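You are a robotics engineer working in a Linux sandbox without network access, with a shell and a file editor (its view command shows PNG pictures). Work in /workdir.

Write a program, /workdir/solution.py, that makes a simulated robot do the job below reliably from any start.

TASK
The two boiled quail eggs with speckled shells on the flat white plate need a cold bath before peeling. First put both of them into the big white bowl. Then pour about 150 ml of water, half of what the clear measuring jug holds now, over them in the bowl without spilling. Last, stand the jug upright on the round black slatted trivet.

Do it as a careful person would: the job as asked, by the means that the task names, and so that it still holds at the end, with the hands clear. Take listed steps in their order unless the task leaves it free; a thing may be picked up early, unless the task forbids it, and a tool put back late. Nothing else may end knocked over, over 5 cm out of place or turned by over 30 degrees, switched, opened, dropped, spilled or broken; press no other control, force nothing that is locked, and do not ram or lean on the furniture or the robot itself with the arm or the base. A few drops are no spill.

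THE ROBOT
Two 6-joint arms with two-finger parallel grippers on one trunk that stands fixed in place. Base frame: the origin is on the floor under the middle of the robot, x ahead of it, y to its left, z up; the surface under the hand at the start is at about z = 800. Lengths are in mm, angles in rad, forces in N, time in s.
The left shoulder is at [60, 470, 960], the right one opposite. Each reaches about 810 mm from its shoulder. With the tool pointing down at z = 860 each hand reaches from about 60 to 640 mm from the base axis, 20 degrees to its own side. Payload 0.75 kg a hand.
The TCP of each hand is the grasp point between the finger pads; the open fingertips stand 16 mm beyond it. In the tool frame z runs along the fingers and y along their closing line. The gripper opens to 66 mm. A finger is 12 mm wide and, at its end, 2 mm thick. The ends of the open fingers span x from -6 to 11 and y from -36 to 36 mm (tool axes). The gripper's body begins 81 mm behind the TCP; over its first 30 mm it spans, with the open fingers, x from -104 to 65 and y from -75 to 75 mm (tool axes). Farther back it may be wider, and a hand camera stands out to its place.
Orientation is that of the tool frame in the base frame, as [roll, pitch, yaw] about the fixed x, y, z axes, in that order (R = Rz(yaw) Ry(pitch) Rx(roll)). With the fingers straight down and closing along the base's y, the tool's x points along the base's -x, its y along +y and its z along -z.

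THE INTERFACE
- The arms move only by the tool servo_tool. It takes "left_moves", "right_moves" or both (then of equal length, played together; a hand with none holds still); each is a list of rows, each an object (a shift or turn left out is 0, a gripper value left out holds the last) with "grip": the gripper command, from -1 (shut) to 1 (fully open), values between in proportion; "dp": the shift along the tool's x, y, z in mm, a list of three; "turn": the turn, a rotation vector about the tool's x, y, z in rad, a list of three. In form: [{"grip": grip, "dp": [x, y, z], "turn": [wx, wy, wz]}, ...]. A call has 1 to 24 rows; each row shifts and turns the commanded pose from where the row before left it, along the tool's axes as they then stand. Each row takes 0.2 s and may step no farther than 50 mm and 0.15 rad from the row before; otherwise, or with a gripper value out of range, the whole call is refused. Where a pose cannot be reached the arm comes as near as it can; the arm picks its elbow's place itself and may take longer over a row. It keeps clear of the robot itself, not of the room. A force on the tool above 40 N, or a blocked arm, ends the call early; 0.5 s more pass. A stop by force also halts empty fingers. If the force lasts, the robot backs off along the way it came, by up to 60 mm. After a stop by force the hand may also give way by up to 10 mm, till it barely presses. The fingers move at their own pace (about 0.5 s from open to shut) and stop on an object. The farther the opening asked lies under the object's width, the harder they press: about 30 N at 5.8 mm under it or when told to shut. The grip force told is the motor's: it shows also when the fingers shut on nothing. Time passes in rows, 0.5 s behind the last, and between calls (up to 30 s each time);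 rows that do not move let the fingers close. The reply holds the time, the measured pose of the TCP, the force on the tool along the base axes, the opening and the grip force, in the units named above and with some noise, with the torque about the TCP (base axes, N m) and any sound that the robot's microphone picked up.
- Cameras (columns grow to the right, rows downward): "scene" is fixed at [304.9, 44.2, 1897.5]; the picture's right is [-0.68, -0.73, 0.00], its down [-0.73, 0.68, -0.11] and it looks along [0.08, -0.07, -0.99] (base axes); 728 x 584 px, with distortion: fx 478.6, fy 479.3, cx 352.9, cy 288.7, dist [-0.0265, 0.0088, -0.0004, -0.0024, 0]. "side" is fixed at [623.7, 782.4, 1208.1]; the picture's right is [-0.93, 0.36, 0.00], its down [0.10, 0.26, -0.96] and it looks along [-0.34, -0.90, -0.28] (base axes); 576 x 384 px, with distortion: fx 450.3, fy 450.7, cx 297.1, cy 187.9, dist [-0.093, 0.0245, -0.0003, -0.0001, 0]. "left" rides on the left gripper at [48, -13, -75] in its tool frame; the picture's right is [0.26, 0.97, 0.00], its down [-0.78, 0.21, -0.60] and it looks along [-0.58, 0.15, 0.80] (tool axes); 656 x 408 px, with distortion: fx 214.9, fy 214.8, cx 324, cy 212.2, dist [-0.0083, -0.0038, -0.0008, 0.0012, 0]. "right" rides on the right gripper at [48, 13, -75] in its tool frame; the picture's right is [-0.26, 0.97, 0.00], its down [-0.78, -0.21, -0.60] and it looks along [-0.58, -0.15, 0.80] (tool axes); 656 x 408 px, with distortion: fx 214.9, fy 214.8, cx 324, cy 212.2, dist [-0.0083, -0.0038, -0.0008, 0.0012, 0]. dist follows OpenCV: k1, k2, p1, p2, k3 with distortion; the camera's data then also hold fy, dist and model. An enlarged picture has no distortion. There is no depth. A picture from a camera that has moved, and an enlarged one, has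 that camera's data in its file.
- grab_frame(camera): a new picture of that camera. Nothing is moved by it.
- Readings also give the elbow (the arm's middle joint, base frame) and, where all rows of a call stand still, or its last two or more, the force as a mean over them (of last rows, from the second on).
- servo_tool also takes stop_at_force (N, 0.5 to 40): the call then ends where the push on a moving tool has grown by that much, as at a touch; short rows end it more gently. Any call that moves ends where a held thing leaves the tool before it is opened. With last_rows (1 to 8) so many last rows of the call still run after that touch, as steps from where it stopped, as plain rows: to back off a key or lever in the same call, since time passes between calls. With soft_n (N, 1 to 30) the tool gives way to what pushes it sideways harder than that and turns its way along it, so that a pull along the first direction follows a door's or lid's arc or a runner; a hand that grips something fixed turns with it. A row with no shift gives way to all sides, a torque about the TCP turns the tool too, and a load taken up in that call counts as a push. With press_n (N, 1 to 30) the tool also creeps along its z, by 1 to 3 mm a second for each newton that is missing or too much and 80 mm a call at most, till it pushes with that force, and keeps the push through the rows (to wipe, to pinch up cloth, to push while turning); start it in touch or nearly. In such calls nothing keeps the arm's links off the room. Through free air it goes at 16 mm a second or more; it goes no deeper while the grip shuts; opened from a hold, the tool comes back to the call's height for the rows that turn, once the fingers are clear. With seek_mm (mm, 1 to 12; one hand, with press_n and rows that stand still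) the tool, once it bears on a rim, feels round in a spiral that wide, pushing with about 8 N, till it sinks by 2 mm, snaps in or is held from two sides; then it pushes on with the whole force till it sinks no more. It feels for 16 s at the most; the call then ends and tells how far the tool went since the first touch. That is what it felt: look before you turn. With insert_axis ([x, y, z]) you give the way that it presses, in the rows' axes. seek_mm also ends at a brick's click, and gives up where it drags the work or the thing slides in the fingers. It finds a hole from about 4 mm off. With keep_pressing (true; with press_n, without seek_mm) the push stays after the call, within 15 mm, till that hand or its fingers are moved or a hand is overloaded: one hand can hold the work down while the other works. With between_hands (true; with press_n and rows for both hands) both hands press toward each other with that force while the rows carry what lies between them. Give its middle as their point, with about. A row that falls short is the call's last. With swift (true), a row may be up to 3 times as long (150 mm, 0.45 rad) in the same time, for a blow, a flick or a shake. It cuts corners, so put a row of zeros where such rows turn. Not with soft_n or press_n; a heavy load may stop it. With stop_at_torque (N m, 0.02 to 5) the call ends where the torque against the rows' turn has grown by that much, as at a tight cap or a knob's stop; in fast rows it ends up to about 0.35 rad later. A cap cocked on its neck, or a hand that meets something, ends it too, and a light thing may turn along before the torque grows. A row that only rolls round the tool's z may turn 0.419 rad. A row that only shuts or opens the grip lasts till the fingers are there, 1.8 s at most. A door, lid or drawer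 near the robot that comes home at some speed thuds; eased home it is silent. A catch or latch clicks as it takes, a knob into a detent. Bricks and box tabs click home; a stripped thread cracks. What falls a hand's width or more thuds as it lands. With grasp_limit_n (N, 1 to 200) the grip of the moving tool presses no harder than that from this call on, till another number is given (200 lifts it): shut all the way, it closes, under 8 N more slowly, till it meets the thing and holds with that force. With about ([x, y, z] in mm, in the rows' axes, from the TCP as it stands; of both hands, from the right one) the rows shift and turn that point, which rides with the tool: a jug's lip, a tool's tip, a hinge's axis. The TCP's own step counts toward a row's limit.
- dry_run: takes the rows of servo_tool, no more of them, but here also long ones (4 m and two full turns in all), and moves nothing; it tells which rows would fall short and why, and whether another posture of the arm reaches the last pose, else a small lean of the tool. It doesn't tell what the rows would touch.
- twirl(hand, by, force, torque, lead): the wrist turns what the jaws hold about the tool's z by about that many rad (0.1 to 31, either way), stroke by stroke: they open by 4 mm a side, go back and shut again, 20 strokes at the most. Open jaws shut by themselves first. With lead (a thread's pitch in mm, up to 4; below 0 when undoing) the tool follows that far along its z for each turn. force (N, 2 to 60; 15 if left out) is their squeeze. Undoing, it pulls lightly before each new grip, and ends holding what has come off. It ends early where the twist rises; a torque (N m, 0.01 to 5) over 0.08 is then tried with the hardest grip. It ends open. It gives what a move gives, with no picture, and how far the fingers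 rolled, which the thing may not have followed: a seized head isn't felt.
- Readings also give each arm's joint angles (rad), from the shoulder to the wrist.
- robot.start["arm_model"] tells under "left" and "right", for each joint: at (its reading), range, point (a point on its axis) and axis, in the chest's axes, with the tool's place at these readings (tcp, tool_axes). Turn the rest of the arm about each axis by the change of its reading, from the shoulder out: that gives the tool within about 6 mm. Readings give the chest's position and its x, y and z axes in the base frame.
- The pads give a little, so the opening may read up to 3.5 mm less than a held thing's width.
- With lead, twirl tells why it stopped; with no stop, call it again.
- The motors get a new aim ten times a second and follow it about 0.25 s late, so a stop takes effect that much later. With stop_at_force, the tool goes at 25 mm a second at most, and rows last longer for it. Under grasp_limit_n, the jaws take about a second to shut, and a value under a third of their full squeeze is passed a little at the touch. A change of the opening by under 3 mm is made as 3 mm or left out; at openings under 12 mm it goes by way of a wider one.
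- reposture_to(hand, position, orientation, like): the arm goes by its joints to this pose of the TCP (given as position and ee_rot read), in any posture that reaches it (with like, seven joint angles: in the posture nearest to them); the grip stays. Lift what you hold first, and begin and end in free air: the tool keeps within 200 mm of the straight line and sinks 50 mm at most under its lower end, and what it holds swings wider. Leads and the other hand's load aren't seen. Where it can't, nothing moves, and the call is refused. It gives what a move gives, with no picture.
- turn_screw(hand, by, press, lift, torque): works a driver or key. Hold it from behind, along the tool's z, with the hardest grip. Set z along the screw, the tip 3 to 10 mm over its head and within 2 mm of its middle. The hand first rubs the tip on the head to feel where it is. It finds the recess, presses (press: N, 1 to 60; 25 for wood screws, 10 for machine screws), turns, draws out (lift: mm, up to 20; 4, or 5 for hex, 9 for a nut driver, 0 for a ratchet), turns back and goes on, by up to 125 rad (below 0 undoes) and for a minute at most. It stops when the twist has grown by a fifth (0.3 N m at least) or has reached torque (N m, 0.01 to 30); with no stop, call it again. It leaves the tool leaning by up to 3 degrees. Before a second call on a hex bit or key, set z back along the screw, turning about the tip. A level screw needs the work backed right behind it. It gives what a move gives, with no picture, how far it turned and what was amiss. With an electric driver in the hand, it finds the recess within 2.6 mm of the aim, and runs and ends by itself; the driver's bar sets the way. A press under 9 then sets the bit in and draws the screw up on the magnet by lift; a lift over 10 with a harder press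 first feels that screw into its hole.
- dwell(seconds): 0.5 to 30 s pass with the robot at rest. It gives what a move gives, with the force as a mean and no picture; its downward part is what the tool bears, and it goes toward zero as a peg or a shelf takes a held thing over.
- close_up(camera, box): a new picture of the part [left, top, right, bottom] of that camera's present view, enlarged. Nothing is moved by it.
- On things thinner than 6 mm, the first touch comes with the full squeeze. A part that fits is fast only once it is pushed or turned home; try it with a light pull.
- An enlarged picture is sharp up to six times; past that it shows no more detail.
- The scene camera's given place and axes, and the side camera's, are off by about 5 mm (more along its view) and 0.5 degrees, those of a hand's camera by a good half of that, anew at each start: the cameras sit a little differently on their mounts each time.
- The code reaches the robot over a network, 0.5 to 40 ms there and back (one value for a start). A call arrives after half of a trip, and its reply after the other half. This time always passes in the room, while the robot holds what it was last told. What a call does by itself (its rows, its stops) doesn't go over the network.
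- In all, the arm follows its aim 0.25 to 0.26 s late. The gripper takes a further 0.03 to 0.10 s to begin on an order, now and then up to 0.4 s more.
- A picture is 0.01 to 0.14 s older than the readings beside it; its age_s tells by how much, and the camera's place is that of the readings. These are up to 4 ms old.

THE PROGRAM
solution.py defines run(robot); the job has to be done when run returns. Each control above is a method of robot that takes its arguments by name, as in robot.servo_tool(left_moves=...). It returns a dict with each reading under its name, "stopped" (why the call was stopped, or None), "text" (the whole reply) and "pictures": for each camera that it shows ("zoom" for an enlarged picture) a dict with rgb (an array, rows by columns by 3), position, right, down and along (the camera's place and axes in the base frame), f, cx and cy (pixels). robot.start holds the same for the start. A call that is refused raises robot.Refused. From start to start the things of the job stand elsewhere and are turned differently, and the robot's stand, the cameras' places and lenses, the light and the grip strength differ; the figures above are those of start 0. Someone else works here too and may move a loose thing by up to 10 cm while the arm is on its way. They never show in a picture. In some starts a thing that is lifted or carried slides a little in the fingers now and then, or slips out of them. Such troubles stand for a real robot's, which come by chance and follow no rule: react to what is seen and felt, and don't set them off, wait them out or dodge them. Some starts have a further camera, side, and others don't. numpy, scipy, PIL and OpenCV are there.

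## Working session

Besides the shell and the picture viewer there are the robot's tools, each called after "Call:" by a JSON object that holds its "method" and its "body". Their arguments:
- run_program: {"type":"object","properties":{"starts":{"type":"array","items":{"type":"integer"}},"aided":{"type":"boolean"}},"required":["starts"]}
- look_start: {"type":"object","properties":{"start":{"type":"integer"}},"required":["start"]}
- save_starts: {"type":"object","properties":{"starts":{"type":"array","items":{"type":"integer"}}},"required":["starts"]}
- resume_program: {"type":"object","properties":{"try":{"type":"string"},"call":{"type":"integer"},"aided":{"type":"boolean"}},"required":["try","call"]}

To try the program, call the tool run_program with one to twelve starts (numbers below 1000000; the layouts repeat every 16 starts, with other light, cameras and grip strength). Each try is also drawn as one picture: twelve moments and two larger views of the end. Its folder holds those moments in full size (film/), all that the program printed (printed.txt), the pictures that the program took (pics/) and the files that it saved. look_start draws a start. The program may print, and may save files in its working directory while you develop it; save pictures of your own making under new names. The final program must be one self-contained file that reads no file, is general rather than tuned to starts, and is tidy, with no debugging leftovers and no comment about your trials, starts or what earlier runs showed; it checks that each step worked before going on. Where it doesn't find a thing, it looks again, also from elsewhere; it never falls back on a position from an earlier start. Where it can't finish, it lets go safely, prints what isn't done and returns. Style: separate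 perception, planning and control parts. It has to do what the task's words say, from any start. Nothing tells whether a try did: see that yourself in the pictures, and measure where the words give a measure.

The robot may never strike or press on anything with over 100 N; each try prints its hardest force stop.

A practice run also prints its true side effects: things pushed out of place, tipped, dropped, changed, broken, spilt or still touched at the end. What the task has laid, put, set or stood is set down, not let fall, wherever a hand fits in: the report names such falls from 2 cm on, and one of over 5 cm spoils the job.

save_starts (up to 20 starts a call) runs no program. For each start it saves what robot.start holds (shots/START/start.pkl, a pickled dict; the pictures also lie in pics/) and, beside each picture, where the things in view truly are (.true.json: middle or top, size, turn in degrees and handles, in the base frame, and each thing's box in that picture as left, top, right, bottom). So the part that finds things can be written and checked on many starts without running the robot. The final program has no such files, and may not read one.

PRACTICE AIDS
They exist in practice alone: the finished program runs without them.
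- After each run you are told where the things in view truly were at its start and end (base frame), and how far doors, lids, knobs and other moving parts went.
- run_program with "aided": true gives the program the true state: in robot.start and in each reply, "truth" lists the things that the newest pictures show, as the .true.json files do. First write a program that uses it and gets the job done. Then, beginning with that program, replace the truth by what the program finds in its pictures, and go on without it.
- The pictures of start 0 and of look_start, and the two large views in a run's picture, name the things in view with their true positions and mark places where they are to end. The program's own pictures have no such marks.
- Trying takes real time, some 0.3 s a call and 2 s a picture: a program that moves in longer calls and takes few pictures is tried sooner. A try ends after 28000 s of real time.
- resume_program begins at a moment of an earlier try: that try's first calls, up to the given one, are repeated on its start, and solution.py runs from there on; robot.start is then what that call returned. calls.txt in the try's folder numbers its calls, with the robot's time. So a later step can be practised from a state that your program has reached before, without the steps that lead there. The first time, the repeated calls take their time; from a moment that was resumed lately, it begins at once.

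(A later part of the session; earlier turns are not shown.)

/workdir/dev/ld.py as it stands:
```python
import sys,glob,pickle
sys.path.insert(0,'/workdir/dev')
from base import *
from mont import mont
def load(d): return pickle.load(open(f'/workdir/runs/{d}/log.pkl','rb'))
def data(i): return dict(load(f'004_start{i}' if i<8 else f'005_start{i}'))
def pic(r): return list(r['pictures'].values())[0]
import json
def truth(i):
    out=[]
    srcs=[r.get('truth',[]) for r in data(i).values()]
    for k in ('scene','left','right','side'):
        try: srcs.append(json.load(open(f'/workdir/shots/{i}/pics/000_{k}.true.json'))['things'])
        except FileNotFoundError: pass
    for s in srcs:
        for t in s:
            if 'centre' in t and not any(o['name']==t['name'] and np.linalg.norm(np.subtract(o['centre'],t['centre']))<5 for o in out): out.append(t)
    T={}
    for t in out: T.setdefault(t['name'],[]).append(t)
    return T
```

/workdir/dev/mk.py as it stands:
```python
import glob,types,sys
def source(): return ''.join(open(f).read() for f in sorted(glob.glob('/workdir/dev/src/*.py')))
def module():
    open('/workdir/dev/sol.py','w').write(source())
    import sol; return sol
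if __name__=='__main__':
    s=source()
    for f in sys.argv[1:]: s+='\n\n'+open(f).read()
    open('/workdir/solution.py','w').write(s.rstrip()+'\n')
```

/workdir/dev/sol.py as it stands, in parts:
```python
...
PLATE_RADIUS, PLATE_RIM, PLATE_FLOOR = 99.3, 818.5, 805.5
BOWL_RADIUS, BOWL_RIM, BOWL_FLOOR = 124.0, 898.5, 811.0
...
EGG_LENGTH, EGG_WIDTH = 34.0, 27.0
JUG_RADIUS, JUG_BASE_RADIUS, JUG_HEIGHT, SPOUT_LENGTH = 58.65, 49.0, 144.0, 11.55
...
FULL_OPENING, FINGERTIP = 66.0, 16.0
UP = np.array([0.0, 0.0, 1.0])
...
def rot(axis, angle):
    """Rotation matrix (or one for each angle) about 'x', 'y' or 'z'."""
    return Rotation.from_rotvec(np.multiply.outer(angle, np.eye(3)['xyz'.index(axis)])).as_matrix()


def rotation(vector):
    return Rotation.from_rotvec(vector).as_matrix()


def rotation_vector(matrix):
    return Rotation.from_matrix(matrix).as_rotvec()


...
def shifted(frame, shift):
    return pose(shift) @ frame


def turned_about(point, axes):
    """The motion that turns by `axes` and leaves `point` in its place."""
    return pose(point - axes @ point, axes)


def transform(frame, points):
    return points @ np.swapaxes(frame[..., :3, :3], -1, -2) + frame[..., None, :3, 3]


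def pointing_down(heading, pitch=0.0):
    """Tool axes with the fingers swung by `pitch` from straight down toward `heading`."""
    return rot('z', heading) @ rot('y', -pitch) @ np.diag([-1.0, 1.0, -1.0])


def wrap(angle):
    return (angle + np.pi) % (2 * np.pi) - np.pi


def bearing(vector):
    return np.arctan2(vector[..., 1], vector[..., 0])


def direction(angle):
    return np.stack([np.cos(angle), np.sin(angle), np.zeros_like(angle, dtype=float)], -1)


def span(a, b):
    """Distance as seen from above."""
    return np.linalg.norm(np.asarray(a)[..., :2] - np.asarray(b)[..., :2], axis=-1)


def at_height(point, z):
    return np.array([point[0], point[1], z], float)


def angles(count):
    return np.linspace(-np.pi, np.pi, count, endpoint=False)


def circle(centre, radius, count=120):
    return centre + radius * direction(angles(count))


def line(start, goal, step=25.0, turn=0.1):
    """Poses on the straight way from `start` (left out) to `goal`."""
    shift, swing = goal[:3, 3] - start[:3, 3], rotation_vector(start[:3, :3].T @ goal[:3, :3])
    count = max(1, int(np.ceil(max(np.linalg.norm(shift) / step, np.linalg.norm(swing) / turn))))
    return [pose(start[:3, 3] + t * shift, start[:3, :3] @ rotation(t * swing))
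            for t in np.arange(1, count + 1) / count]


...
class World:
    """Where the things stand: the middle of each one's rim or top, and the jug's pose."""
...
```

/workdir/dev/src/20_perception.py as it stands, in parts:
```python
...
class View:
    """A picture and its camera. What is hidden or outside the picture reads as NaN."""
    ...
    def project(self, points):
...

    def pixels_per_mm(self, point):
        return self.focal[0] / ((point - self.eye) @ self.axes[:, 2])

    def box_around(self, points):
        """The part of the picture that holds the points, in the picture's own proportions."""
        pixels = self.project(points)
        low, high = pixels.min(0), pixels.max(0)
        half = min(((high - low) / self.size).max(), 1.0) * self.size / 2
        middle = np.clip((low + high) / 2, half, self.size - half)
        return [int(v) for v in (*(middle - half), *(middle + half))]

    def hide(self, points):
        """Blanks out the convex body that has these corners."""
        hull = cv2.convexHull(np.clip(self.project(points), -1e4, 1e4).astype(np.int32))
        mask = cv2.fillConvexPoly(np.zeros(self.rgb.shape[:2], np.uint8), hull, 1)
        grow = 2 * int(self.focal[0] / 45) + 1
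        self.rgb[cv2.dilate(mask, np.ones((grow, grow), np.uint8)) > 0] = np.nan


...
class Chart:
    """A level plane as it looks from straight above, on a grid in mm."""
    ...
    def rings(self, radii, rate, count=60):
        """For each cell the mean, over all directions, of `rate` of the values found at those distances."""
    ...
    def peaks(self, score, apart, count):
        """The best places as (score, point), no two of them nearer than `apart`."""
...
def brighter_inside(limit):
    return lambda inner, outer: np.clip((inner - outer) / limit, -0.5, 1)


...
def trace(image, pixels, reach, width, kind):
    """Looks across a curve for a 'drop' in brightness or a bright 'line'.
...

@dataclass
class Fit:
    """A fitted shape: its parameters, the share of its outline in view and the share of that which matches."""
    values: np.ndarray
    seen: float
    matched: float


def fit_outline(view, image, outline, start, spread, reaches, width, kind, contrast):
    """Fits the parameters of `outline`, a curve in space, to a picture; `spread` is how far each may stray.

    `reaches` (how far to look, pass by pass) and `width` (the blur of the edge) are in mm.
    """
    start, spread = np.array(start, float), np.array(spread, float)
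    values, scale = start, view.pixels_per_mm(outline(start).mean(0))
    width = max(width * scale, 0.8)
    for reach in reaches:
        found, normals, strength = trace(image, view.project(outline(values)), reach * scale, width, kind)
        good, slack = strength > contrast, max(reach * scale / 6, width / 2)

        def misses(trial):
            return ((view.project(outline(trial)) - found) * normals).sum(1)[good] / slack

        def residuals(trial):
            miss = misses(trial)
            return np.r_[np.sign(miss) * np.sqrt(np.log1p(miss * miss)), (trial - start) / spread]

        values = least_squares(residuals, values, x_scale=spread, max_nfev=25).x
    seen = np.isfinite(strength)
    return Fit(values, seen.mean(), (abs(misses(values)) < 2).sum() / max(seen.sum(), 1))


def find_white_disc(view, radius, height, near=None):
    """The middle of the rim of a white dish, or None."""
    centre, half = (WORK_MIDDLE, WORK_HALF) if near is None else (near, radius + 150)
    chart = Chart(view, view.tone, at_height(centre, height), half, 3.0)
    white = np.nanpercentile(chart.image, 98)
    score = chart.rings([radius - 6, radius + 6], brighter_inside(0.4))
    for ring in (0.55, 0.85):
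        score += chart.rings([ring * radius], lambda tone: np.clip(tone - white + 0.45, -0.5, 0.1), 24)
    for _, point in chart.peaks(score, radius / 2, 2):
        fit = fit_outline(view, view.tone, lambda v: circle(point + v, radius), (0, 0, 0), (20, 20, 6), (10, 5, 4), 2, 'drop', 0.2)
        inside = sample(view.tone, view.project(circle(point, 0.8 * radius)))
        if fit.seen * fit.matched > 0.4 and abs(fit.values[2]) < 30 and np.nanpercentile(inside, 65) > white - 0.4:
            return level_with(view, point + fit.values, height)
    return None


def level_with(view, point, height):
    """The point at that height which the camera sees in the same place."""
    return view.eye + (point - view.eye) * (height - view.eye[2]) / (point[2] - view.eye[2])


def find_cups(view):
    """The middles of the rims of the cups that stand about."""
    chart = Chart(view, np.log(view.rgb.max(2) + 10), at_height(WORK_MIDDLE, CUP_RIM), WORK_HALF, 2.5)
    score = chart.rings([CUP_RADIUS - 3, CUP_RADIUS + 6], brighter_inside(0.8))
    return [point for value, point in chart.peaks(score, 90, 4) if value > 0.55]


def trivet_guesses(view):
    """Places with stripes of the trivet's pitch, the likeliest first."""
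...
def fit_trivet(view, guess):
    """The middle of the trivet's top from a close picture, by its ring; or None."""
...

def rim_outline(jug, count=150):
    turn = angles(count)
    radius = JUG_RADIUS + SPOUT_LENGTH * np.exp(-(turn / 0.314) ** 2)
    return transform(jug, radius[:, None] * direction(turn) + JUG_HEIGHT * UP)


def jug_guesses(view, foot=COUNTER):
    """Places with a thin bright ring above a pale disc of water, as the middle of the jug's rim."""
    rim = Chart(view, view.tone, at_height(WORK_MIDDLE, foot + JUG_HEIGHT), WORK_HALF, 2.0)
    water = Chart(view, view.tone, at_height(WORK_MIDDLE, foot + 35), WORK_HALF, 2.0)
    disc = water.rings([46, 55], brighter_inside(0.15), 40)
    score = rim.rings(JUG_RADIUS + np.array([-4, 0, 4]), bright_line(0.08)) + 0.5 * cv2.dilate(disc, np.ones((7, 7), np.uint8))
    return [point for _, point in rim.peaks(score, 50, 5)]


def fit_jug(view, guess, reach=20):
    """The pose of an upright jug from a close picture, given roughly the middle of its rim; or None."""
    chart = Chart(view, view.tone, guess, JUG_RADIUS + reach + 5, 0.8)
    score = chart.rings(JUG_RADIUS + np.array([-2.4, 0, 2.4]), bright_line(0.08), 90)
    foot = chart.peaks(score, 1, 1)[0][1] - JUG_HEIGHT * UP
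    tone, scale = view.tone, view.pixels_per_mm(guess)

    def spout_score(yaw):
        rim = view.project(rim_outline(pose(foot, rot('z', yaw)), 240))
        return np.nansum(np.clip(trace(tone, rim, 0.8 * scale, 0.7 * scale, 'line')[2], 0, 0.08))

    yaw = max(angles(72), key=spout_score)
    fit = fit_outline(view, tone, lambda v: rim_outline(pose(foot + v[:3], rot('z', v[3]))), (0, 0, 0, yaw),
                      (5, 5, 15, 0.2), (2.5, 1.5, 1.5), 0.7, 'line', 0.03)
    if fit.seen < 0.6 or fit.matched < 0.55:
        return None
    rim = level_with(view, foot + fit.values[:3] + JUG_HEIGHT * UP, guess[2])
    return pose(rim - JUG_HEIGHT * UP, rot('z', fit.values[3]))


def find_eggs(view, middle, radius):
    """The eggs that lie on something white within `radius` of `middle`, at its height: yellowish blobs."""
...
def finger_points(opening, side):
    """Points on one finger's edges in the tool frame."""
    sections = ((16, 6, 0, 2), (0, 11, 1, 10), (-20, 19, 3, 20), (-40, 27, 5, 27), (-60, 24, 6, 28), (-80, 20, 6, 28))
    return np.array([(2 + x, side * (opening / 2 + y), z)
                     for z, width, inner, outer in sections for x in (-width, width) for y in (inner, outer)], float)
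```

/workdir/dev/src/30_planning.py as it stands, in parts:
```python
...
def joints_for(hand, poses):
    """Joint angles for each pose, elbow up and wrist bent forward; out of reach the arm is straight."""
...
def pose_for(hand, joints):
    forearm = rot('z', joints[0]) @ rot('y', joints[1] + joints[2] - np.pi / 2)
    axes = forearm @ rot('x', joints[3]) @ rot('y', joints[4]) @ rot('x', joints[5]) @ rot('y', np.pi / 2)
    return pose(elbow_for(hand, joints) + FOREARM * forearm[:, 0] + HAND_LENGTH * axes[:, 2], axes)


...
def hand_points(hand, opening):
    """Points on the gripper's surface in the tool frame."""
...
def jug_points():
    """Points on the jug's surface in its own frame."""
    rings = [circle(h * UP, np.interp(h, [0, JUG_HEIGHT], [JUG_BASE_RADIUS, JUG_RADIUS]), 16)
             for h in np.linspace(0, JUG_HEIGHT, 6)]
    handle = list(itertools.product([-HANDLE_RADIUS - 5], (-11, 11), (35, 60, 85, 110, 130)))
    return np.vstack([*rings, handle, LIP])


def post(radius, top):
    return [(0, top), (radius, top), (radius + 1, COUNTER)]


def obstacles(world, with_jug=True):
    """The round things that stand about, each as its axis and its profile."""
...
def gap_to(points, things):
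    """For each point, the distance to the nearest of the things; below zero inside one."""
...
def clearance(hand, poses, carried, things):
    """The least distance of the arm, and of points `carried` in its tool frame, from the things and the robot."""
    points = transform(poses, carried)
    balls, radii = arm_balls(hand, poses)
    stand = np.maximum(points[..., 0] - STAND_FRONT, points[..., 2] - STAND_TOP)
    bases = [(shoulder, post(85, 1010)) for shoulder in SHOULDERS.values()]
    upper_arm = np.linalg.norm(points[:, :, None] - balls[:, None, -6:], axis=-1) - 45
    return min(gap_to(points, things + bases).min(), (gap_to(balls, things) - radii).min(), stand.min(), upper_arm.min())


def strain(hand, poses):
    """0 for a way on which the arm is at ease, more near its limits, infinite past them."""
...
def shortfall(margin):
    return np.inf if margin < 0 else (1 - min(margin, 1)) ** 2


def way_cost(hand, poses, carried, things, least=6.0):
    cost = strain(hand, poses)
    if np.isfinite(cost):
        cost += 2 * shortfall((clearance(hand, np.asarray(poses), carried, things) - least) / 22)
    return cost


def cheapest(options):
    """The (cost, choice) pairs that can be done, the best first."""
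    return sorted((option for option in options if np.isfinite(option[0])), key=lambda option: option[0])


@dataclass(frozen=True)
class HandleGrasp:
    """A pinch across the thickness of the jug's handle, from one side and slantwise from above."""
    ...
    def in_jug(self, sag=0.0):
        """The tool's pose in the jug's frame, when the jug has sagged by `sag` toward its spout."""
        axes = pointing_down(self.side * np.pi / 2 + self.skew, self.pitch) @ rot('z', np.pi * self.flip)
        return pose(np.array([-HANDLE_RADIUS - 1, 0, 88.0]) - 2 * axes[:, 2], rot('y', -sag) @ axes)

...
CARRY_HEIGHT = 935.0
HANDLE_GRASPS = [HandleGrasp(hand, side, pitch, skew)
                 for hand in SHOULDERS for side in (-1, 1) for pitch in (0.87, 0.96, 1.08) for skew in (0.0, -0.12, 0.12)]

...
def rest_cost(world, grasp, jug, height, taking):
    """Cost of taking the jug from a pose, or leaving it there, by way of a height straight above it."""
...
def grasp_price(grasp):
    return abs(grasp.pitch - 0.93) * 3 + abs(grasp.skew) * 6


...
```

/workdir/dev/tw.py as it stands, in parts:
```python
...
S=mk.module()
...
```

View /workdir/dev/m.png

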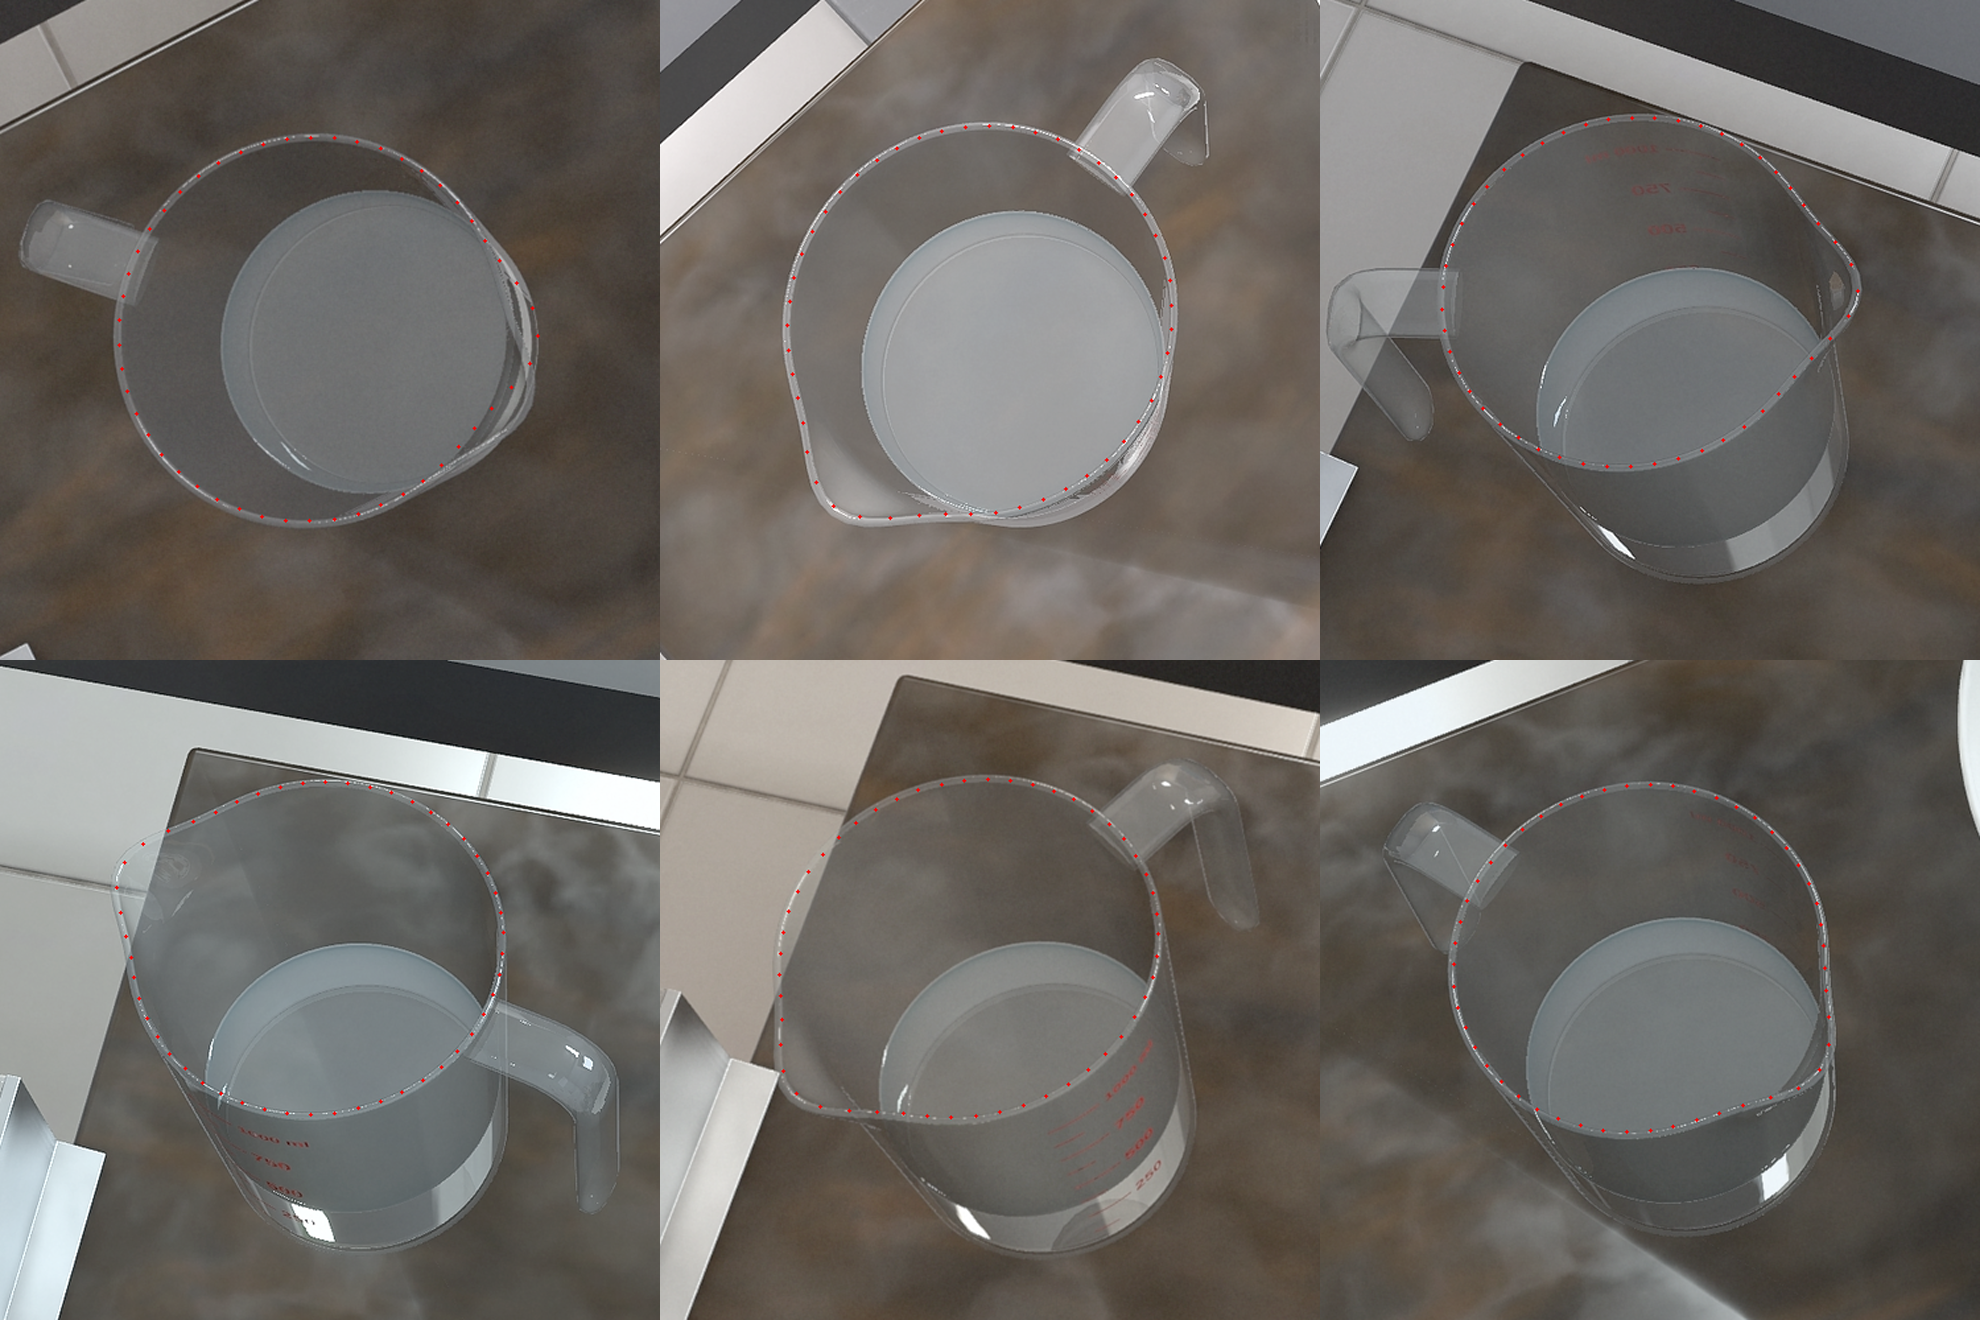

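```bash
cd /workdir/dev; python - <<'E'
p='src/20_perception.py'; s=open(p).read()
a=s.index('@dataclass\nclass Fit'); b=s.index('def find_white_disc')
s=s[:a]+'''@dataclass
class Fit:
    """A fitted shape: its parameters and, curve by curve, the share in view and the share of that which matches."""
    values: np.ndarray
    seen: np.ndarray
    matched: np.ndarray


def fit_curves(view, curves, kinds, start, spread, reaches, width, contrast):
    """Fits the parameters of `curves`, which gives curves in space, to edges of the given kinds in a picture.

    `spread` is how far each parameter may stray; `reaches` (how far to look, pass by pass) and `width`
    (the blur of an edge) are in mm.
    """
    start, spread = np.array(start, float), np.array(spread, float)
    values, scale = start, view.pixels_per_mm(curves(start)[0].mean(0))
    width, tone = max(width * scale, 0.8), view.tone
    for reach in reaches:
        traces = [trace(tone, view.project(curve), reach * scale, width, kind) for curve, kind in zip(curves(values), kinds)]
        found, normals, strength = (np.concatenate(part) for part in zip(*traces))
        good, slack = strength > contrast, max(reach * scale / 6, width / 2)

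        def misses(trial):
            return good * np.nan_to_num(((view.project(np.vstack(curves(trial))) - found) * normals).sum(1)) / slack

        def residuals(trial):
            miss = misses(trial)
            return np.r_[np.sign(miss) * np.sqrt(np.log1p(miss * miss)), (trial - start) / spread]

        values = least_squares(residuals, values, x_scale=spread, max_nfev=25).x
    ends = np.cumsum([len(part[0]) for part in traces])[:-1]
    seen, hits = np.split(np.isfinite(strength), ends), np.split(good & (abs(misses(values)) < 2), ends)
    return Fit(values, np.array([part.mean() for part in seen]), np.array([a.sum() / max(b.sum(), 1) for a, b in zip(hits, seen)]))


'''+s[b:]
s=s.replace("""        fit = fit_outline(view, view.tone, lambda v: circle(point + v, radius), (0, 0, 0), (20, 20, 6), (10, 5, 4), 2, 'drop', 0.2)""",
"""        fit = fit_curves(view, lambda v: [circle(point + v, radius)], ['drop'], (0, 0, 0), (20, 20, 6), (10, 5, 4), 2, 0.2)""")
s=s.replace("if fit.seen * fit.matched > 0.4 and abs","if fit.seen[0] * fit.matched[0] > 0.4 and abs")
a=s.index('def rim_outline'); b=s.index('def jug_guesses')
s=s[:a]+'''def jug_top_curves(jug):
    """The rim and the two sides of the handle's upper arm."""
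    turn, arm = angles(150), np.linspace(-66, -90, 14)
    radius = JUG_RADIUS + SPOUT_LENGTH * np.exp(-(turn / 0.314) ** 2)
    sides = [np.stack([x, np.full(len(x), y), np.full(len(x), 132.0)], -1) for x, y in ((arm, 11), (arm[::-1], -11))]
    return [transform(jug, curve) for curve in (radius[:, None] * direction(turn) + JUG_HEIGHT * UP, *sides)]


JUG_TOP_KINDS = ('line', 'drop', 'drop')


'''+s[b:]
a=s.index('    tone, scale = view.tone, view.pixels_per_mm(guess)'); b=s.index('    rim = level_with(view, foot + fit')
s=s[:a]+'''    tone, scale = view.tone, view.pixels_per_mm(guess)

    def evidence(yaw):
        curves = zip(jug_top_curves(pose(foot, rot('z', yaw))), JUG_TOP_KINDS, (0.8, 2.0, 2.0))
        return sum(np.nansum(np.clip(trace(tone, view.project(curve), near * scale, 0.7 * scale, kind)[2], 0, 0.08))
                   for curve, kind, near in curves)

    fit = fit_curves(view, lambda v: jug_top_curves(pose(foot + v[:3], rot('z', v[3]))), JUG_TOP_KINDS,
                     (0, 0, 0, max(angles(120), key=evidence)), (5, 5, 15, 0.2), (2.5, 1.5, 1.5), 0.7, 0.03)
    if fit.seen[0] < 0.6 or fit.matched[0] < 0.55:
        return None
'''+s[b:]
s=s.replace('''def find_cups(view):''','''def hand_error(values, tcp):
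    """The motion from where a hand is read to be to where it is: a shift and a turn about its TCP."""
    return shifted(turned_about(tcp, rotation(values[3:6])), values[:3])


HAND_SPREAD = np.array([15, 15, 12, 0.06, 0.06, 0.04])


def sight_dish(view, tcp, centre, radius):
    """The hand's error from its own picture of a white dish whose rim is known; or None."""
    chart = Chart(view, view.tone, centre, radius + 130, 4.0)
    score = chart.rings([radius - 12, radius + 12], brighter_inside(0.5))
    white = np.nanpercentile(chart.image, 97)
    score += chart.rings([0.6 * radius], lambda tone: np.clip(tone - white + 0.7, -0.5, 0.1), 24)
    score[span(chart.points, centre) > 130] = -1
    rim = circle(centre, radius, 180)
    for _, point in chart.peaks(score, 30, 2):
        fit = fit_curves(view, lambda v: [transform(np.linalg.inv(hand_error(v, tcp)), rim)], ['drop'],
                         (*(centre - point), 0, 0, 0), HAND_SPREAD, (24, 14, 8, 4, 3), 1.0, 0.25)
        if fit.seen[0] > 0.25 and fit.matched[0] > 0.6 and np.linalg.norm(fit.values[3:]) < 0.2:
            return hand_error(fit.values, tcp)
    return None


def find_cups(view):''')
s=s.replace('''    def pixels_per_mm(self''','''    def move(self, motion):
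        self.eye, self.axes = transform(motion, self.eye)[0], motion[:3, :3] @ self.axes

    def pixels_per_mm(self''')
open(p,'w').write(s)

p='src/30_planning.py'; s=open(p).read()
s=s.replace('''@dataclass(frozen=True)
class HandleGrasp''','''def park_pose(hand):
    """Folded back over the robot's stand, out of the overhead camera's way."""
    waist = 1.66 if hand == 'right' else -1.66
    return pose(at_height(SHOULDERS[hand] + 290 * direction(waist), 1130), pointing_down(waist))


def joint_way(hand, start, goal, carried, things):
    """Poses of an even move of all joints, arched upward as far as the things below need; or None."""
    first, last = joints_for(hand, np.array([start, goal]))
    least = min(25, clearance(hand, np.array([start, goal]), carried, things) - 1)
    count = int(max(abs(last - first) / (0.07, 0.07, 0.07, 0.12, 0.1, 0.12))) + 3
    for arch in (0.0, 0.15, 0.3, 0.5):
        poses = [pose_for(hand, first + t * (last - first) - np.sin(np.pi * t) * arch * np.eye(6)[1])
                 for t in np.linspace(0, 1, count)[1:]]
        if clearance(hand, np.array(poses), carried, things) >= least:
            return poses
    return None


EGG_IN_TOOL = np.array([2.0, 0.0, 7.5])
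EGG_OPENING, EGG_RELEASE = 48.0, 38.0
EGG_CARRY_HEIGHT = 950.0


def egg_pose(centre, heading, pitch):
    axes = pointing_down(heading, pitch)
    return pose(centre - axes @ EGG_IN_TOOL, axes)


def over(frame, height):
    return shifted(frame, (height - frame[2, 3]) * UP)


def egg_way_cost(world, hand, low, opening, others):
    """Cost of going straight down to a pose at which the fingertips are just above a dish's floor."""
    high = over(low, EGG_CARRY_HEIGHT)
    poses, points = np.array([high, *line(high, low, 40)]), hand_points(hand, opening)
    tips = points[:, 2] > -1
    cost = way_cost(hand, poses, points[~tips], obstacles(world), least=7)
    gap = gap_to(transform(low, points[tips]), obstacles(world)).min()
    nearest = gap_to(transform(low, points), [(egg.centre, post(16, egg.centre[2] + 12)) for egg in others]).min()
    return cost + shortfall((gap + 4) / 8) + 2 * shortfall((nearest + 3) / 14)


def egg_pick_options(world, hand, egg):
    """Ways to pinch an egg across its width, as (heading, pitch)."""
    others = [other for other in world.eggs if other is not egg]
    options = []
    for flip, skew, pitch in itertools.product((0, np.pi), (0, -0.3, 0.3, -0.6, 0.6), (0, -0.25, 0.25, 0.5)):
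        heading = egg.yaw + flip + skew
        cost = egg_way_cost(world, hand, egg_pose(egg.centre, heading, pitch), EGG_OPENING, others)
        options.append((cost + 3 * skew ** 2 + 2 * abs(pitch), (heading, pitch)))
    return cheapest(options)


def egg_place_options(world, hand):
    """Poses at which a held egg lies on the bowl's floor, beside the middle and clear of an egg already there."""
    others = [egg for egg in world.eggs if in_bowl(world, egg)]
    middle = at_height(world.bowl, BOWL_FLOOR + EGG_WIDTH / 2)
    outward = bearing(middle - SHOULDERS[hand])
    options = []
    for side, turn, pitch in itertools.product(angles(8), (0, -0.5, 0.5), (0, 0.25, 0.45, 0.6)):
        spot = middle + 23 * direction(outward + side)
        low = egg_pose(spot, outward + turn, pitch)
        room = min((span(spot, egg.centre) for egg in others), default=np.inf)
        cost = egg_way_cost(world, hand, low, EGG_RELEASE, others) + 2 * shortfall((room - 28) / 16)
        options.append((cost + 0.3 * abs(turn) + pitch + 0.2 * abs(np.cos(side)), low))
    return cheapest(options)


def in_bowl(world, egg):
    return span(egg.centre, world.bowl) < BOWL_RADIUS - 25


def plan_egg(world):
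    """The hand, the egg and the (heading, pitch) of the easiest next move to the bowl; or None."""
    options = []
    for hand in SHOULDERS:
        places = egg_place_options(world, hand)
        for egg in world.eggs:
            if places and not in_bowl(world, egg):
                options += [(places[0][0] + cost, (hand, egg, pick)) for cost, pick in egg_pick_options(world, hand, egg)[:1]]
    return cheapest(options)[0][1] if options else None


@dataclass(frozen=True)
class HandleGrasp''')
s=s.replace("""    bases = [(shoulder, post(85, 1010)) for shoulder in SHOULDERS.values()]
""","""    bases = [(shoulder, post(85, 1010)) for shoulder in SHOULDERS.values()]
    bases.append((park_pose('left' if hand == 'right' else 'right')[:3, 3], post(125, 1400)))
""")
s=s.replace("""HANDLE_GRASPS = [HandleGrasp(hand, side, pitch, skew)
                 for hand in SHOULDERS for side in (-1, 1) for pitch in (0.87, 0.96, 1.08) for skew in (0.0, -0.12, 0.12)]""",
"""HANDLE_GRASPS = [HandleGrasp(*choice) for choice in
                 itertools.product(SHOULDERS, (-1, 1), (0.87, 0.96, 1.08), (0.0, -0.12, 0.12), (False, True))]""")
open(p,'w').write(s)
E
cat > src/40_control.py <<'E'
# ---------------------------------------------------------------------------------------------
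# Control
# ---------------------------------------------------------------------------------------------

class Trouble(Exception):
    """A step did not go as planned; the robot has to look again before it goes on."""


class Arm:
    """One arm. Goals are true poses; `error` (from the hand camera) and `lag` (from the readings) turn them into commands."""

    def __init__(self, robot, hand):
        self.robot, self.hand = robot, hand
        self.note(robot.start)
        self.command = self.reading
        self.error, self.lag = np.zeros(6), np.zeros(6)

    def note(self, reply):
        axes = Rotation.from_euler('xyz', reply[self.hand + '_ee_rot']).as_matrix()
        self.reading = pose(reply[self.hand + '_position'], axes)
        self.opening = reply[self.hand + '_grip_width']

    @staticmethod
    def plus(frame, change):
        return pose(frame[:3, 3] + change[:3], rotation(change[3:]) @ frame[:3, :3])

    @staticmethod
    def difference(frame, other):
        return np.r_[frame[:3, 3] - other[:3, 3], rotation_vector(frame[:3, :3] @ other[:3, :3].T)]

    @property
    def pose(self):
        """Where the tool is believed to be."""
        return self.plus(self.reading, self.error)

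    def correct(self, motion):
        """Takes over the error that the hand's camera has shown."""
        self.error = self.difference(motion @ self.reading, self.reading)

    def send(self, rows, **options):
        reply = self.robot.servo_tool(**{self.hand + '_moves': rows}, **options)
        self.note(reply)
        return reply

    def follow(self, goals, step=40.0, turn=0.13, **options):
        """Moves through the poses, at most `step` and `turn` a row."""
        commands = [self.command]
        for goal in goals:
            commands += line(commands[-1], self.plus(self.plus(goal, -self.error), self.lag), step, turn)
        moves = [np.linalg.inv(a) @ b for a, b in zip(commands, commands[1:])]
        rows = [{'dp': move[:3, 3].tolist(), 'turn': rotation_vector(move[:3, :3]).tolist()} for move in moves]
        for first in range(0, len(rows), 24):
            reply = self.send(rows[first:first + 24], **options)
            self.command = commands[min(first + 24, len(rows))]
            if reply['stopped']:
                if 'now the measured' in reply['stopped']:
                    self.command, self.lag = self.reading, np.zeros(6)
                raise Trouble(f'the {self.hand} arm {reply["stopped"]}')

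    def miss(self, goal):
        return self.difference(goal, self.pose)

    def take_up(self, goal, gain=0.8):
        """Adds to the command what the soft joints have left it short of the goal."""
        limit = np.array([22, 22, 26, 0.09, 0.09, 0.09])
        self.lag = np.clip(self.lag + gain * self.miss(goal), -limit, limit)

    def reach(self, goal, step=15.0, stages=1, tolerance=2.0, tries=3):
        """Goes straight to the goal in stages, making up for the lag after each."""
        start = self.pose
        length = np.linalg.norm(goal[:3, 3] - start[:3, 3])
        for stage in line(start, goal, length / stages + 1e-3, np.inf)[:-1]:
            self.follow([stage], step, 0.07)
            self.take_up(stage)
        for _ in range(tries):
            self.follow([goal], step, 0.07)
            if np.linalg.norm(self.miss(goal)[:3]) < tolerance:
                break
            self.take_up(goal)

    def travel(self, goal, world):
        """Takes the empty hand through free air to a pose."""
        self.error, self.lag = np.zeros(6), np.zeros(6)
        way = joint_way(self.hand, self.command, goal, hand_points(self.hand, FULL_OPENING), obstacles(world))
        if way is None:
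            raise Trouble(f'the {self.hand} arm has no free way')
        self.follow(way, 48, 0.145)

    def open_to(self, opening):
        self.send([{'grip': 2 * opening / FULL_OPENING - 1}])

    def close(self, force):
        self.send([{'grip': -1.0}], grasp_limit_n=force)
        self.wait(0.5)

    def wait(self, seconds):
        self.note(self.robot.dwell(seconds=seconds))

    def look(self, points=None):
        """A picture from the hand's camera, enlarged on the points if any are given, with the fingers blanked out."""
        view = View(self.robot.grab_frame(camera=self.hand)['pictures'][self.hand])
        if points is not None:
            box = view.box_around(transform(self.reading @ np.linalg.inv(self.pose), points))
            view = View(self.robot.close_up(camera=self.hand, box=box)['pictures']['zoom'])
        for side in (-1, 1):
            view.hide(transform(self.reading, finger_points(self.opening, side)[:-4]))
        return view


class Overhead:
    """The fixed camera above the counter."""

    def __init__(self, robot):
        self.robot = robot
        self.view = View(robot.start['pictures']['scene'])

    def look(self):
        self.view = View(self.robot.grab_frame(camera='scene')['pictures']['scene'])
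        return self.view

    def zoom(self, centre, radius):
        box = self.view.box_around(circle(centre, radius, 16))
        return View(self.robot.close_up(camera='scene', box=box)['pictures']['zoom'])

    def eggs(self, world):
        found = []
        if world.plate is not None:
            found += find_eggs(self.zoom(world.plate, 110), at_height(world.plate, PLATE_FLOOR + EGG_WIDTH / 2), 88)
        floor = at_height(world.bowl, BOWL_FLOOR + EGG_WIDTH / 2)
        return found + find_eggs(self.zoom(floor, 110), floor, 75)

    def jug(self, view):
        for guess in jug_guesses(view):
            jug = fit_jug(self.zoom(guess, 115), guess)
            if jug is not None:
                return jug
        return None

    def trivet(self, view):
        for guess in trivet_guesses(view):
            trivet = fit_trivet(self.zoom(guess, 125), guess)
            if trivet is not None:
                return trivet
        return None


class Job:
    def __init__(self, robot):
        self.arms = {hand: Arm(robot, hand) for hand in SHOULDERS}
        self.overhead = Overhead(robot)
        self.world = World()

    def park(self):
        for arm in self.arms.values():
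            if np.linalg.norm(arm.reading[:3, 3] - park_pose(arm.hand)[:3, 3]) > 30:
                arm.travel(park_pose(arm.hand), self.world)

    def survey(self):
        self.park()
        view = self.overhead.look()
        world = World(bowl=find_white_disc(view, BOWL_RADIUS, BOWL_RIM), plate=find_white_disc(view, PLATE_RADIUS, PLATE_RIM),
                      trivet=self.overhead.trivet(view), jug=self.overhead.jug(view))
        world.cups = [cup for cup in find_cups(view) if world.jug is None or span(cup, world.jug[:3, 3]) > 80]
        world.eggs = self.overhead.eggs(world)
        self.world = world

    def sight_dish(self, arm, centre, radius):
        """Looks at a dish with the hand's camera; gives the picture, put right, and the hand's apparent error."""
        view = arm.look()
        motion = sight_dish(view, arm.reading[:3, 3], centre, radius)
        if motion is None:
            raise Trouble('the dish is not under the hand')
        view.move(motion)
        arm.correct(motion)
        return view

    def egg_in(self, view, egg, within):
        eggs = [found for found in find_eggs(view, egg.centre, 45) if span(found.centre, egg.centre) < within]
        if not eggs:
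            raise Trouble('the egg is no longer where it was')
        return min(eggs, key=lambda found: span(found.centre, egg.centre))

    def pick_egg(self, arm, egg, heading, pitch):
        world = self.world
        arm.open_to(EGG_OPENING)
        arm.travel(over(egg_pose(egg.centre, heading, pitch), EGG_CARRY_HEIGHT), world)
        view = self.sight_dish(arm, world.plate, PLATE_RADIUS)
        egg = self.egg_in(view, egg, 20)
        low = egg_pose(egg.centre, heading, pitch)
        arm.reach(shifted(low, 42 * UP), stages=2, tries=1)
        view = arm.look()
        view.move(arm.pose @ np.linalg.inv(arm.reading))
        egg = self.egg_in(view, egg, 15)
        low = egg_pose(egg.centre, heading, pitch)
        arm.reach(low, step=8, stages=2)
        arm.close(5)
        held = arm.opening
        arm.follow([over(low, EGG_CARRY_HEIGHT)], 20)
        if not 20 < arm.opening < 36:
            raise Trouble('the egg is not in the fingers')

    def place_egg(self, arm):
        world = self.world
        low = egg_place_options(world, arm.hand)[0][1]
        high = over(low, EGG_CARRY_HEIGHT)
        way = joint_way(arm.hand, arm.pose, high, hand_points(arm.hand, EGG_WIDTH), obstacles(world))
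        arm.follow(way, 25)
        self.sight_dish(arm, world.bowl, BOWL_RADIUS)
        arm.reach(shifted(low, 2 * UP), step=12, stages=3)
        arm.open_to(EGG_RELEASE)
        arm.follow([shifted(low, 30 * UP)], 10)
        arm.follow([high], 30)


E
cat > dbg.py <<'E'
import pickle, traceback, time as _time
np.set_printoptions(precision=2, suppress=True, linewidth=200)
LOG = []
class Spy:
    def __init__(s, robot):
        s._r = robot; s.start = robot.start; s.Refused = robot.Refused; s.truth = {}; s.n = 0
        LOG.append(('start', {}, robot.start))
    def __getattr__(s, name):
        f = getattr(s._r, name)
        def call(**kw):
            r = f(**kw); s.n += 1
            LOG.append((name, kw, r))
            if r.get('stopped'): print('   STOP', s.n, r['stopped'])
            if 'short' in r.get('text', ''): print('   SHORT', s.n, [l for l in r['text'].split('\n') if 'short' in l])
            return r
        return call
def mark(tag, **kw): LOG.append(('mark:' + tag, kw, {}))
def dump(): pickle.dump(LOG, open('log.pkl', 'wb'))
def true(name):
    for _, _, r in LOG[::-1]:
        t = [t for t in r.get('truth', []) if t['name'] == name]
        if t: return t
    return []
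def traced(cls, name, after):
    f = getattr(cls, name)
    def g(self, *a, **k):
        r = f(self, *a, **k); after(self, r, *a, **k); return r
    setattr(cls, name, g)
def e6(v): return f'{v[:3].round(1)} {np.degrees(v[3:]).round(1)}'
traced(Arm, 'correct', lambda s, r, *a: print('  error', s.hand, e6(s.error), 'at', s.pose[:3, 3].round()))
traced(Arm, 'reach', lambda s, r, goal, **k: print('  reach', goal[:3, 3].round(), 'miss', e6(s.miss(goal)), 'lag', s.lag[:3].round()))
traced(Arm, 'close', lambda s, r, *a: print('  closed', s.opening))
E
cat > x1.py <<'E'
traced(Job, 'egg_in', lambda s, r, view, egg, within: print('  egg shift', (r.centre-egg.centre).round(1), round(np.degrees(wrap(2*(r.yaw-egg.yaw))/2))))
def run(robot):
    robot = Spy(robot); job = Job(robot)
    try:
        for k in range(2):
            job.survey(); w = job.world
            print('eggs', [e.centre.round() for e in w.eggs], 'bowl', w.bowl.round())
            hand, egg, (heading, pitch) = plan_egg(w); arm = job.arms[hand]
            print(hand, heading, pitch); mark('egg', world=w, hand=hand)
            try:
                job.pick_egg(arm, egg, heading, pitch); print('  held', arm.opening)
                job.place_egg(arm)
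            except Trouble as e:
                print('TROUBLE', e); arm.follow([over(arm.pose, 960)])
        job.survey(); w = job.world
        print('eggs', [e.centre.round() for e in w.eggs], 'bowl', w.bowl.round())
        for flip in (False, True):
            takes = cheapest((rest_cost(w, g, w.jug, CARRY_HEIGHT, True) + grasp_price(g), g) for g in HANDLE_GRASPS if g.flip == flip)
            if not takes: continue
            g = takes[0][1]; arm = job.arms[g.hand]; print(takes[0])
            pinch = w.jug @ g.in_jug(); back = direction(bearing(pinch[:3, 2]))
            arm.open_to(g.OPENING)
            first = True
            for name, b, u, h in ([('far', 70, 170, 90), ('high', 70, 90, 0), ('mid', 70, 40, 0), ('ready', 70, 0, 0)] if not flip else [('far', 70, 150, 0), ('high', 70, 90, 0), ('mid', 70, 40, 0), ('ready', 70, 0, 0)]):
                p = shifted(pinch, -b * pinch[:3, 2] + u * UP - h * back)
                if not np.isfinite(strain(g.hand, [p])): print('skip', name); continue
                if first: arm.travel(p, w); first = False
                else: arm.reach(p, step=25, tries=2)
                mark('jug', name=name, flip=flip, grasp=g, world=w, reading=arm.reading, opening=arm.opening)
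                arm.look(transform(w.jug, jug_points() * 1.25 - [0, 0, 18]))
            arm.follow([shifted(arm.pose, 110 * UP)]); job.park()
    except Exception:
        traceback.print_exc()
    for i, (n, kw, r) in enumerate(LOG):
        for k, v in list(kw.items()):
            if hasattr(v, '__dataclass_fields__'): kw[k] = {a: ([vars(e) for e in b] if a == 'eggs' else b) for a, b in vars(v).items()}
    dump()
E
python t5.py | sed 's/np.float64//g; s/array//g' | cut -c1-200; cat > t7.py <<'E'
from tw import *
import time
np.set_printoptions(precision=2,suppress=True,linewidth=200)
for i in range(16):
    w,eye=world(i); t=time.time(); r=S.plan_egg(w)
    if r is None: print(i,None,len(w.eggs)); continue
    c,low=S.egg_place_options(w,r[0])[0]
    print(i,r[0],np.array(r[2]),round(S.egg_pick_options(w,r[0],r[1])[0][0],2),'place',round(c,2),low[:3,3]-w.bowl,low[:3,2],round(time.time()-t,1))
E
python t7.py; python mk.py dbg.py x1.py
```

```text
0 bowl [ 7.6 -0.1] plate [ 4.8 -2.4] cups [12, 12] triv [5, 501] [1. 4.] jug [10, 264] (([10.3,  1.8]), (1.0)) eggs [(3, 4), (5, 4)] [0.2 0.8 0.2 0.1 0. ]
1 bowl [-7.8 -0.2] plate [-9.3 -0.1] cups [6, 7] triv [10, 86] [-11.   2.] jug [6, 164] (([-5.7,  1.3]), (0.7)) eggs [(8, 48)] [0.2 0.8 0.2 0.1 0. ]
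2 bowl [-5.1 -1.2] plate [-2.2 -2.6] cups [10, 202] triv [8, 97] [-9. -4.] jug [8, 206] (([-7.1, -0.8]), (-0.3)) eggs [(3, 1)] [0.1 0.8 0.1 0.2 0. ]
3 bowl [0.1 7.3] plate [1.7 8.1] cups [10, 8, 786] triv [5, 95] [0. 8.] jug [6, 199] (([0.6, 8.1]), (-0.8)) eggs [(9, -3), (9, 5)] [0.1 0.8 0.1 0.1 0. ]
4 bowl [-1.2 -5.9] plate [-1.5 -5.7] cups [2, 2] triv [6, 93] [-1. -2.] jug [6, 203] (([ 0.3, -5.6]), (-0.2)) eggs [(6, -2), (5, -1)] [0.1 0.8 0.1 0.1 0. ]
5 bowl [3.  5.3] plate [3.9 7.8] cups [5, 6, 702] triv [7, 93] [3. 6.] jug [4, 190] (([2.5, 2.4]), (-0.4)) eggs [(8, -1), (7, 0)] [0.2 0.8 0.1 0.2 0. ]
6 bowl [-6.5 -2.3] plate [-6.1 -4. ] cups [10, 10, 214] triv [9, 95] [-11.  -2.] jug [6, 200] (([-5.7, -0.8]), (0.3)) eggs [(7, -2)] [0.2 0.9 0.1 0.2 0. ]
7 bowl [4.  1.9] plate [5.8 3.6] cups [2] triv [6, 88] [5. 1.] jug [3, 198] (([3.3, 0.7]), (-0.6)) eggs [(7, -4), (7, -3)] [0.2 0.8 0.2 0.2 0. ]
8 bowl [11.4  0. ] plate [11.4 -0.4] cups [13, 11] triv [11, 92] [9. 2.] jug [13, 219] (([13.7,  0.5]), (0.5)) eggs [(11, 4), (12, -1)] [0.1 0.8 0.1 0.2 0. ]
9 bowl [-12.5   0.9] plate [-12.2   2.2] cups [10, 10] triv [11, 87] [-12.   2.] jug [13, 275] (([-11.6,  -0.3]), (0.4)) eggs [(12, 0)] [0.1 0.8 0.1 0.2 0. ]
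10 bowl [-4.6 -5.8] plate [-3.8 -7.5] cups [8, 10] triv [8, 98] [-9. -3.] jug [7, 147] (([-5.9, -3. ]), (-0.0)) eggs [] [0.1 0.8 0.1 0.1 0. ]
11 bowl [-1.9 -1.8] plate [-1.7 -0.5] cups [2, 5] triv [4, 86] [-4. -1.] jug [3, 205] (([-1.4, -2.5]), (-0.4)) eggs [(2, 3), (3, -1)] [0.1 0.8 0.1 0.1 0. ]
12 bowl [1.9 0.3] plate [ 1.5 -2. ] cups [8, 8] triv [4, 87] [-3.  4.] jug [5, 191] (([2.5, 3.4]), (0.3)) eggs [(2, -6), (2, 1)] [0.2 0.8 0.2 0.2 0. ]
13 bowl [  4.4 -11.7] plate [  3.9 -12.4] cups [12, 12] triv [10, 96] [ 3. -9.] jug [13, 181] (([  5.6, -10.5]), (-0.3)) eggs [(14, 4)] [0.1 0.8 0.2 0.1 0. ]
14 bowl [6.5 3.2] plate [7.6 5.2] cups [8, 8] triv [10, 80] [10.  4.] jug [6, 204] (([6.8, 1. ]), (0.9)) eggs [(9, 2), (9, 0)] [0.1 0.8 0.1 0.1 0. ]
15 bowl [-10.1   3.9] plate [-11.1   6.1] cups [7, 9] triv [9, 92] [-8.  6.] jug [10, 295] (([-8.8,  1.9]), (0.4)) eggs [(12, 1), (12, 0)] [0.1 0.8 0.1 0.1 0. ]
0 left [1.54 0.  ] 0.18 place 0.84 [ 10.75 -18.66 -66.38] [ 0.22 -0.38 -0.9 ] 0.7
1 left [2.08 0.  ] 0 place 0.22 [-14.85  14.85 -66.5 ] [ 0.  0. -1.] 0.6
2 right [1.01 0.5 ] 2.69 place 0.22 [-14.38 -15.31 -66.5 ] [ 0.  0. -1.] 0.5
3 left [-0.7  0. ] 0.13 place 0.68 [ 13.27 -16.96 -66.38] [ 0.27 -0.34 -0.9 ] 0.6
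4 left [-0.4  0. ] 0 place 0.7 [ 11.19 -18.41 -66.38] [ 0.23 -0.37 -0.9 ] 0.7
5 left [2.08 0.  ] 0 place 0.22 [ 16.31 -18.94 -66.5 ] [ 0.  0. -1.] 0.6
6 None 6
7 left [-3.02  0.  ] 0 place 0.7 [ 11.19 -18.41 -66.38] [ 0.23 -0.37 -0.9 ] 0.7
8 right [1.02 0.5 ] 2.23 place 0.22 [-14.38 -15.31 -66.5 ] [ 0.  0. -1.] 0.4
9 left [-1.71  0.  ] 1.15 place 0.22 [-12.67  16.75 -66.5 ] [ 0.  0. -1.] 0.7
10 None 5
11 left [0.49 0.  ] 0.0 place 1.64 [ 10.95 -18.55 -66.38] [ 0.22 -0.37 -0.9 ] 0.6
12 left [-0.84  0.  ] 0.02 place 0.22 [-12.67  16.75 -66.5 ] [ 0.  0. -1.] 0.7
13 left [2.37 0.  ] 0 place 0.22 [-14.61  15.08 -66.5 ] [ 0.  0. -1.] 0.5
14 left [-1.59  0.  ] 0.02 place 0.7 [ 11.19 -18.41 -66.38] [ 0.23 -0.37 -0.9 ] 0.7
15 left [-2.51  0.  ] 0 place 0.35 [-11.74  17.41 -66.5 ] [ 0.  0. -1.] 0.7
```

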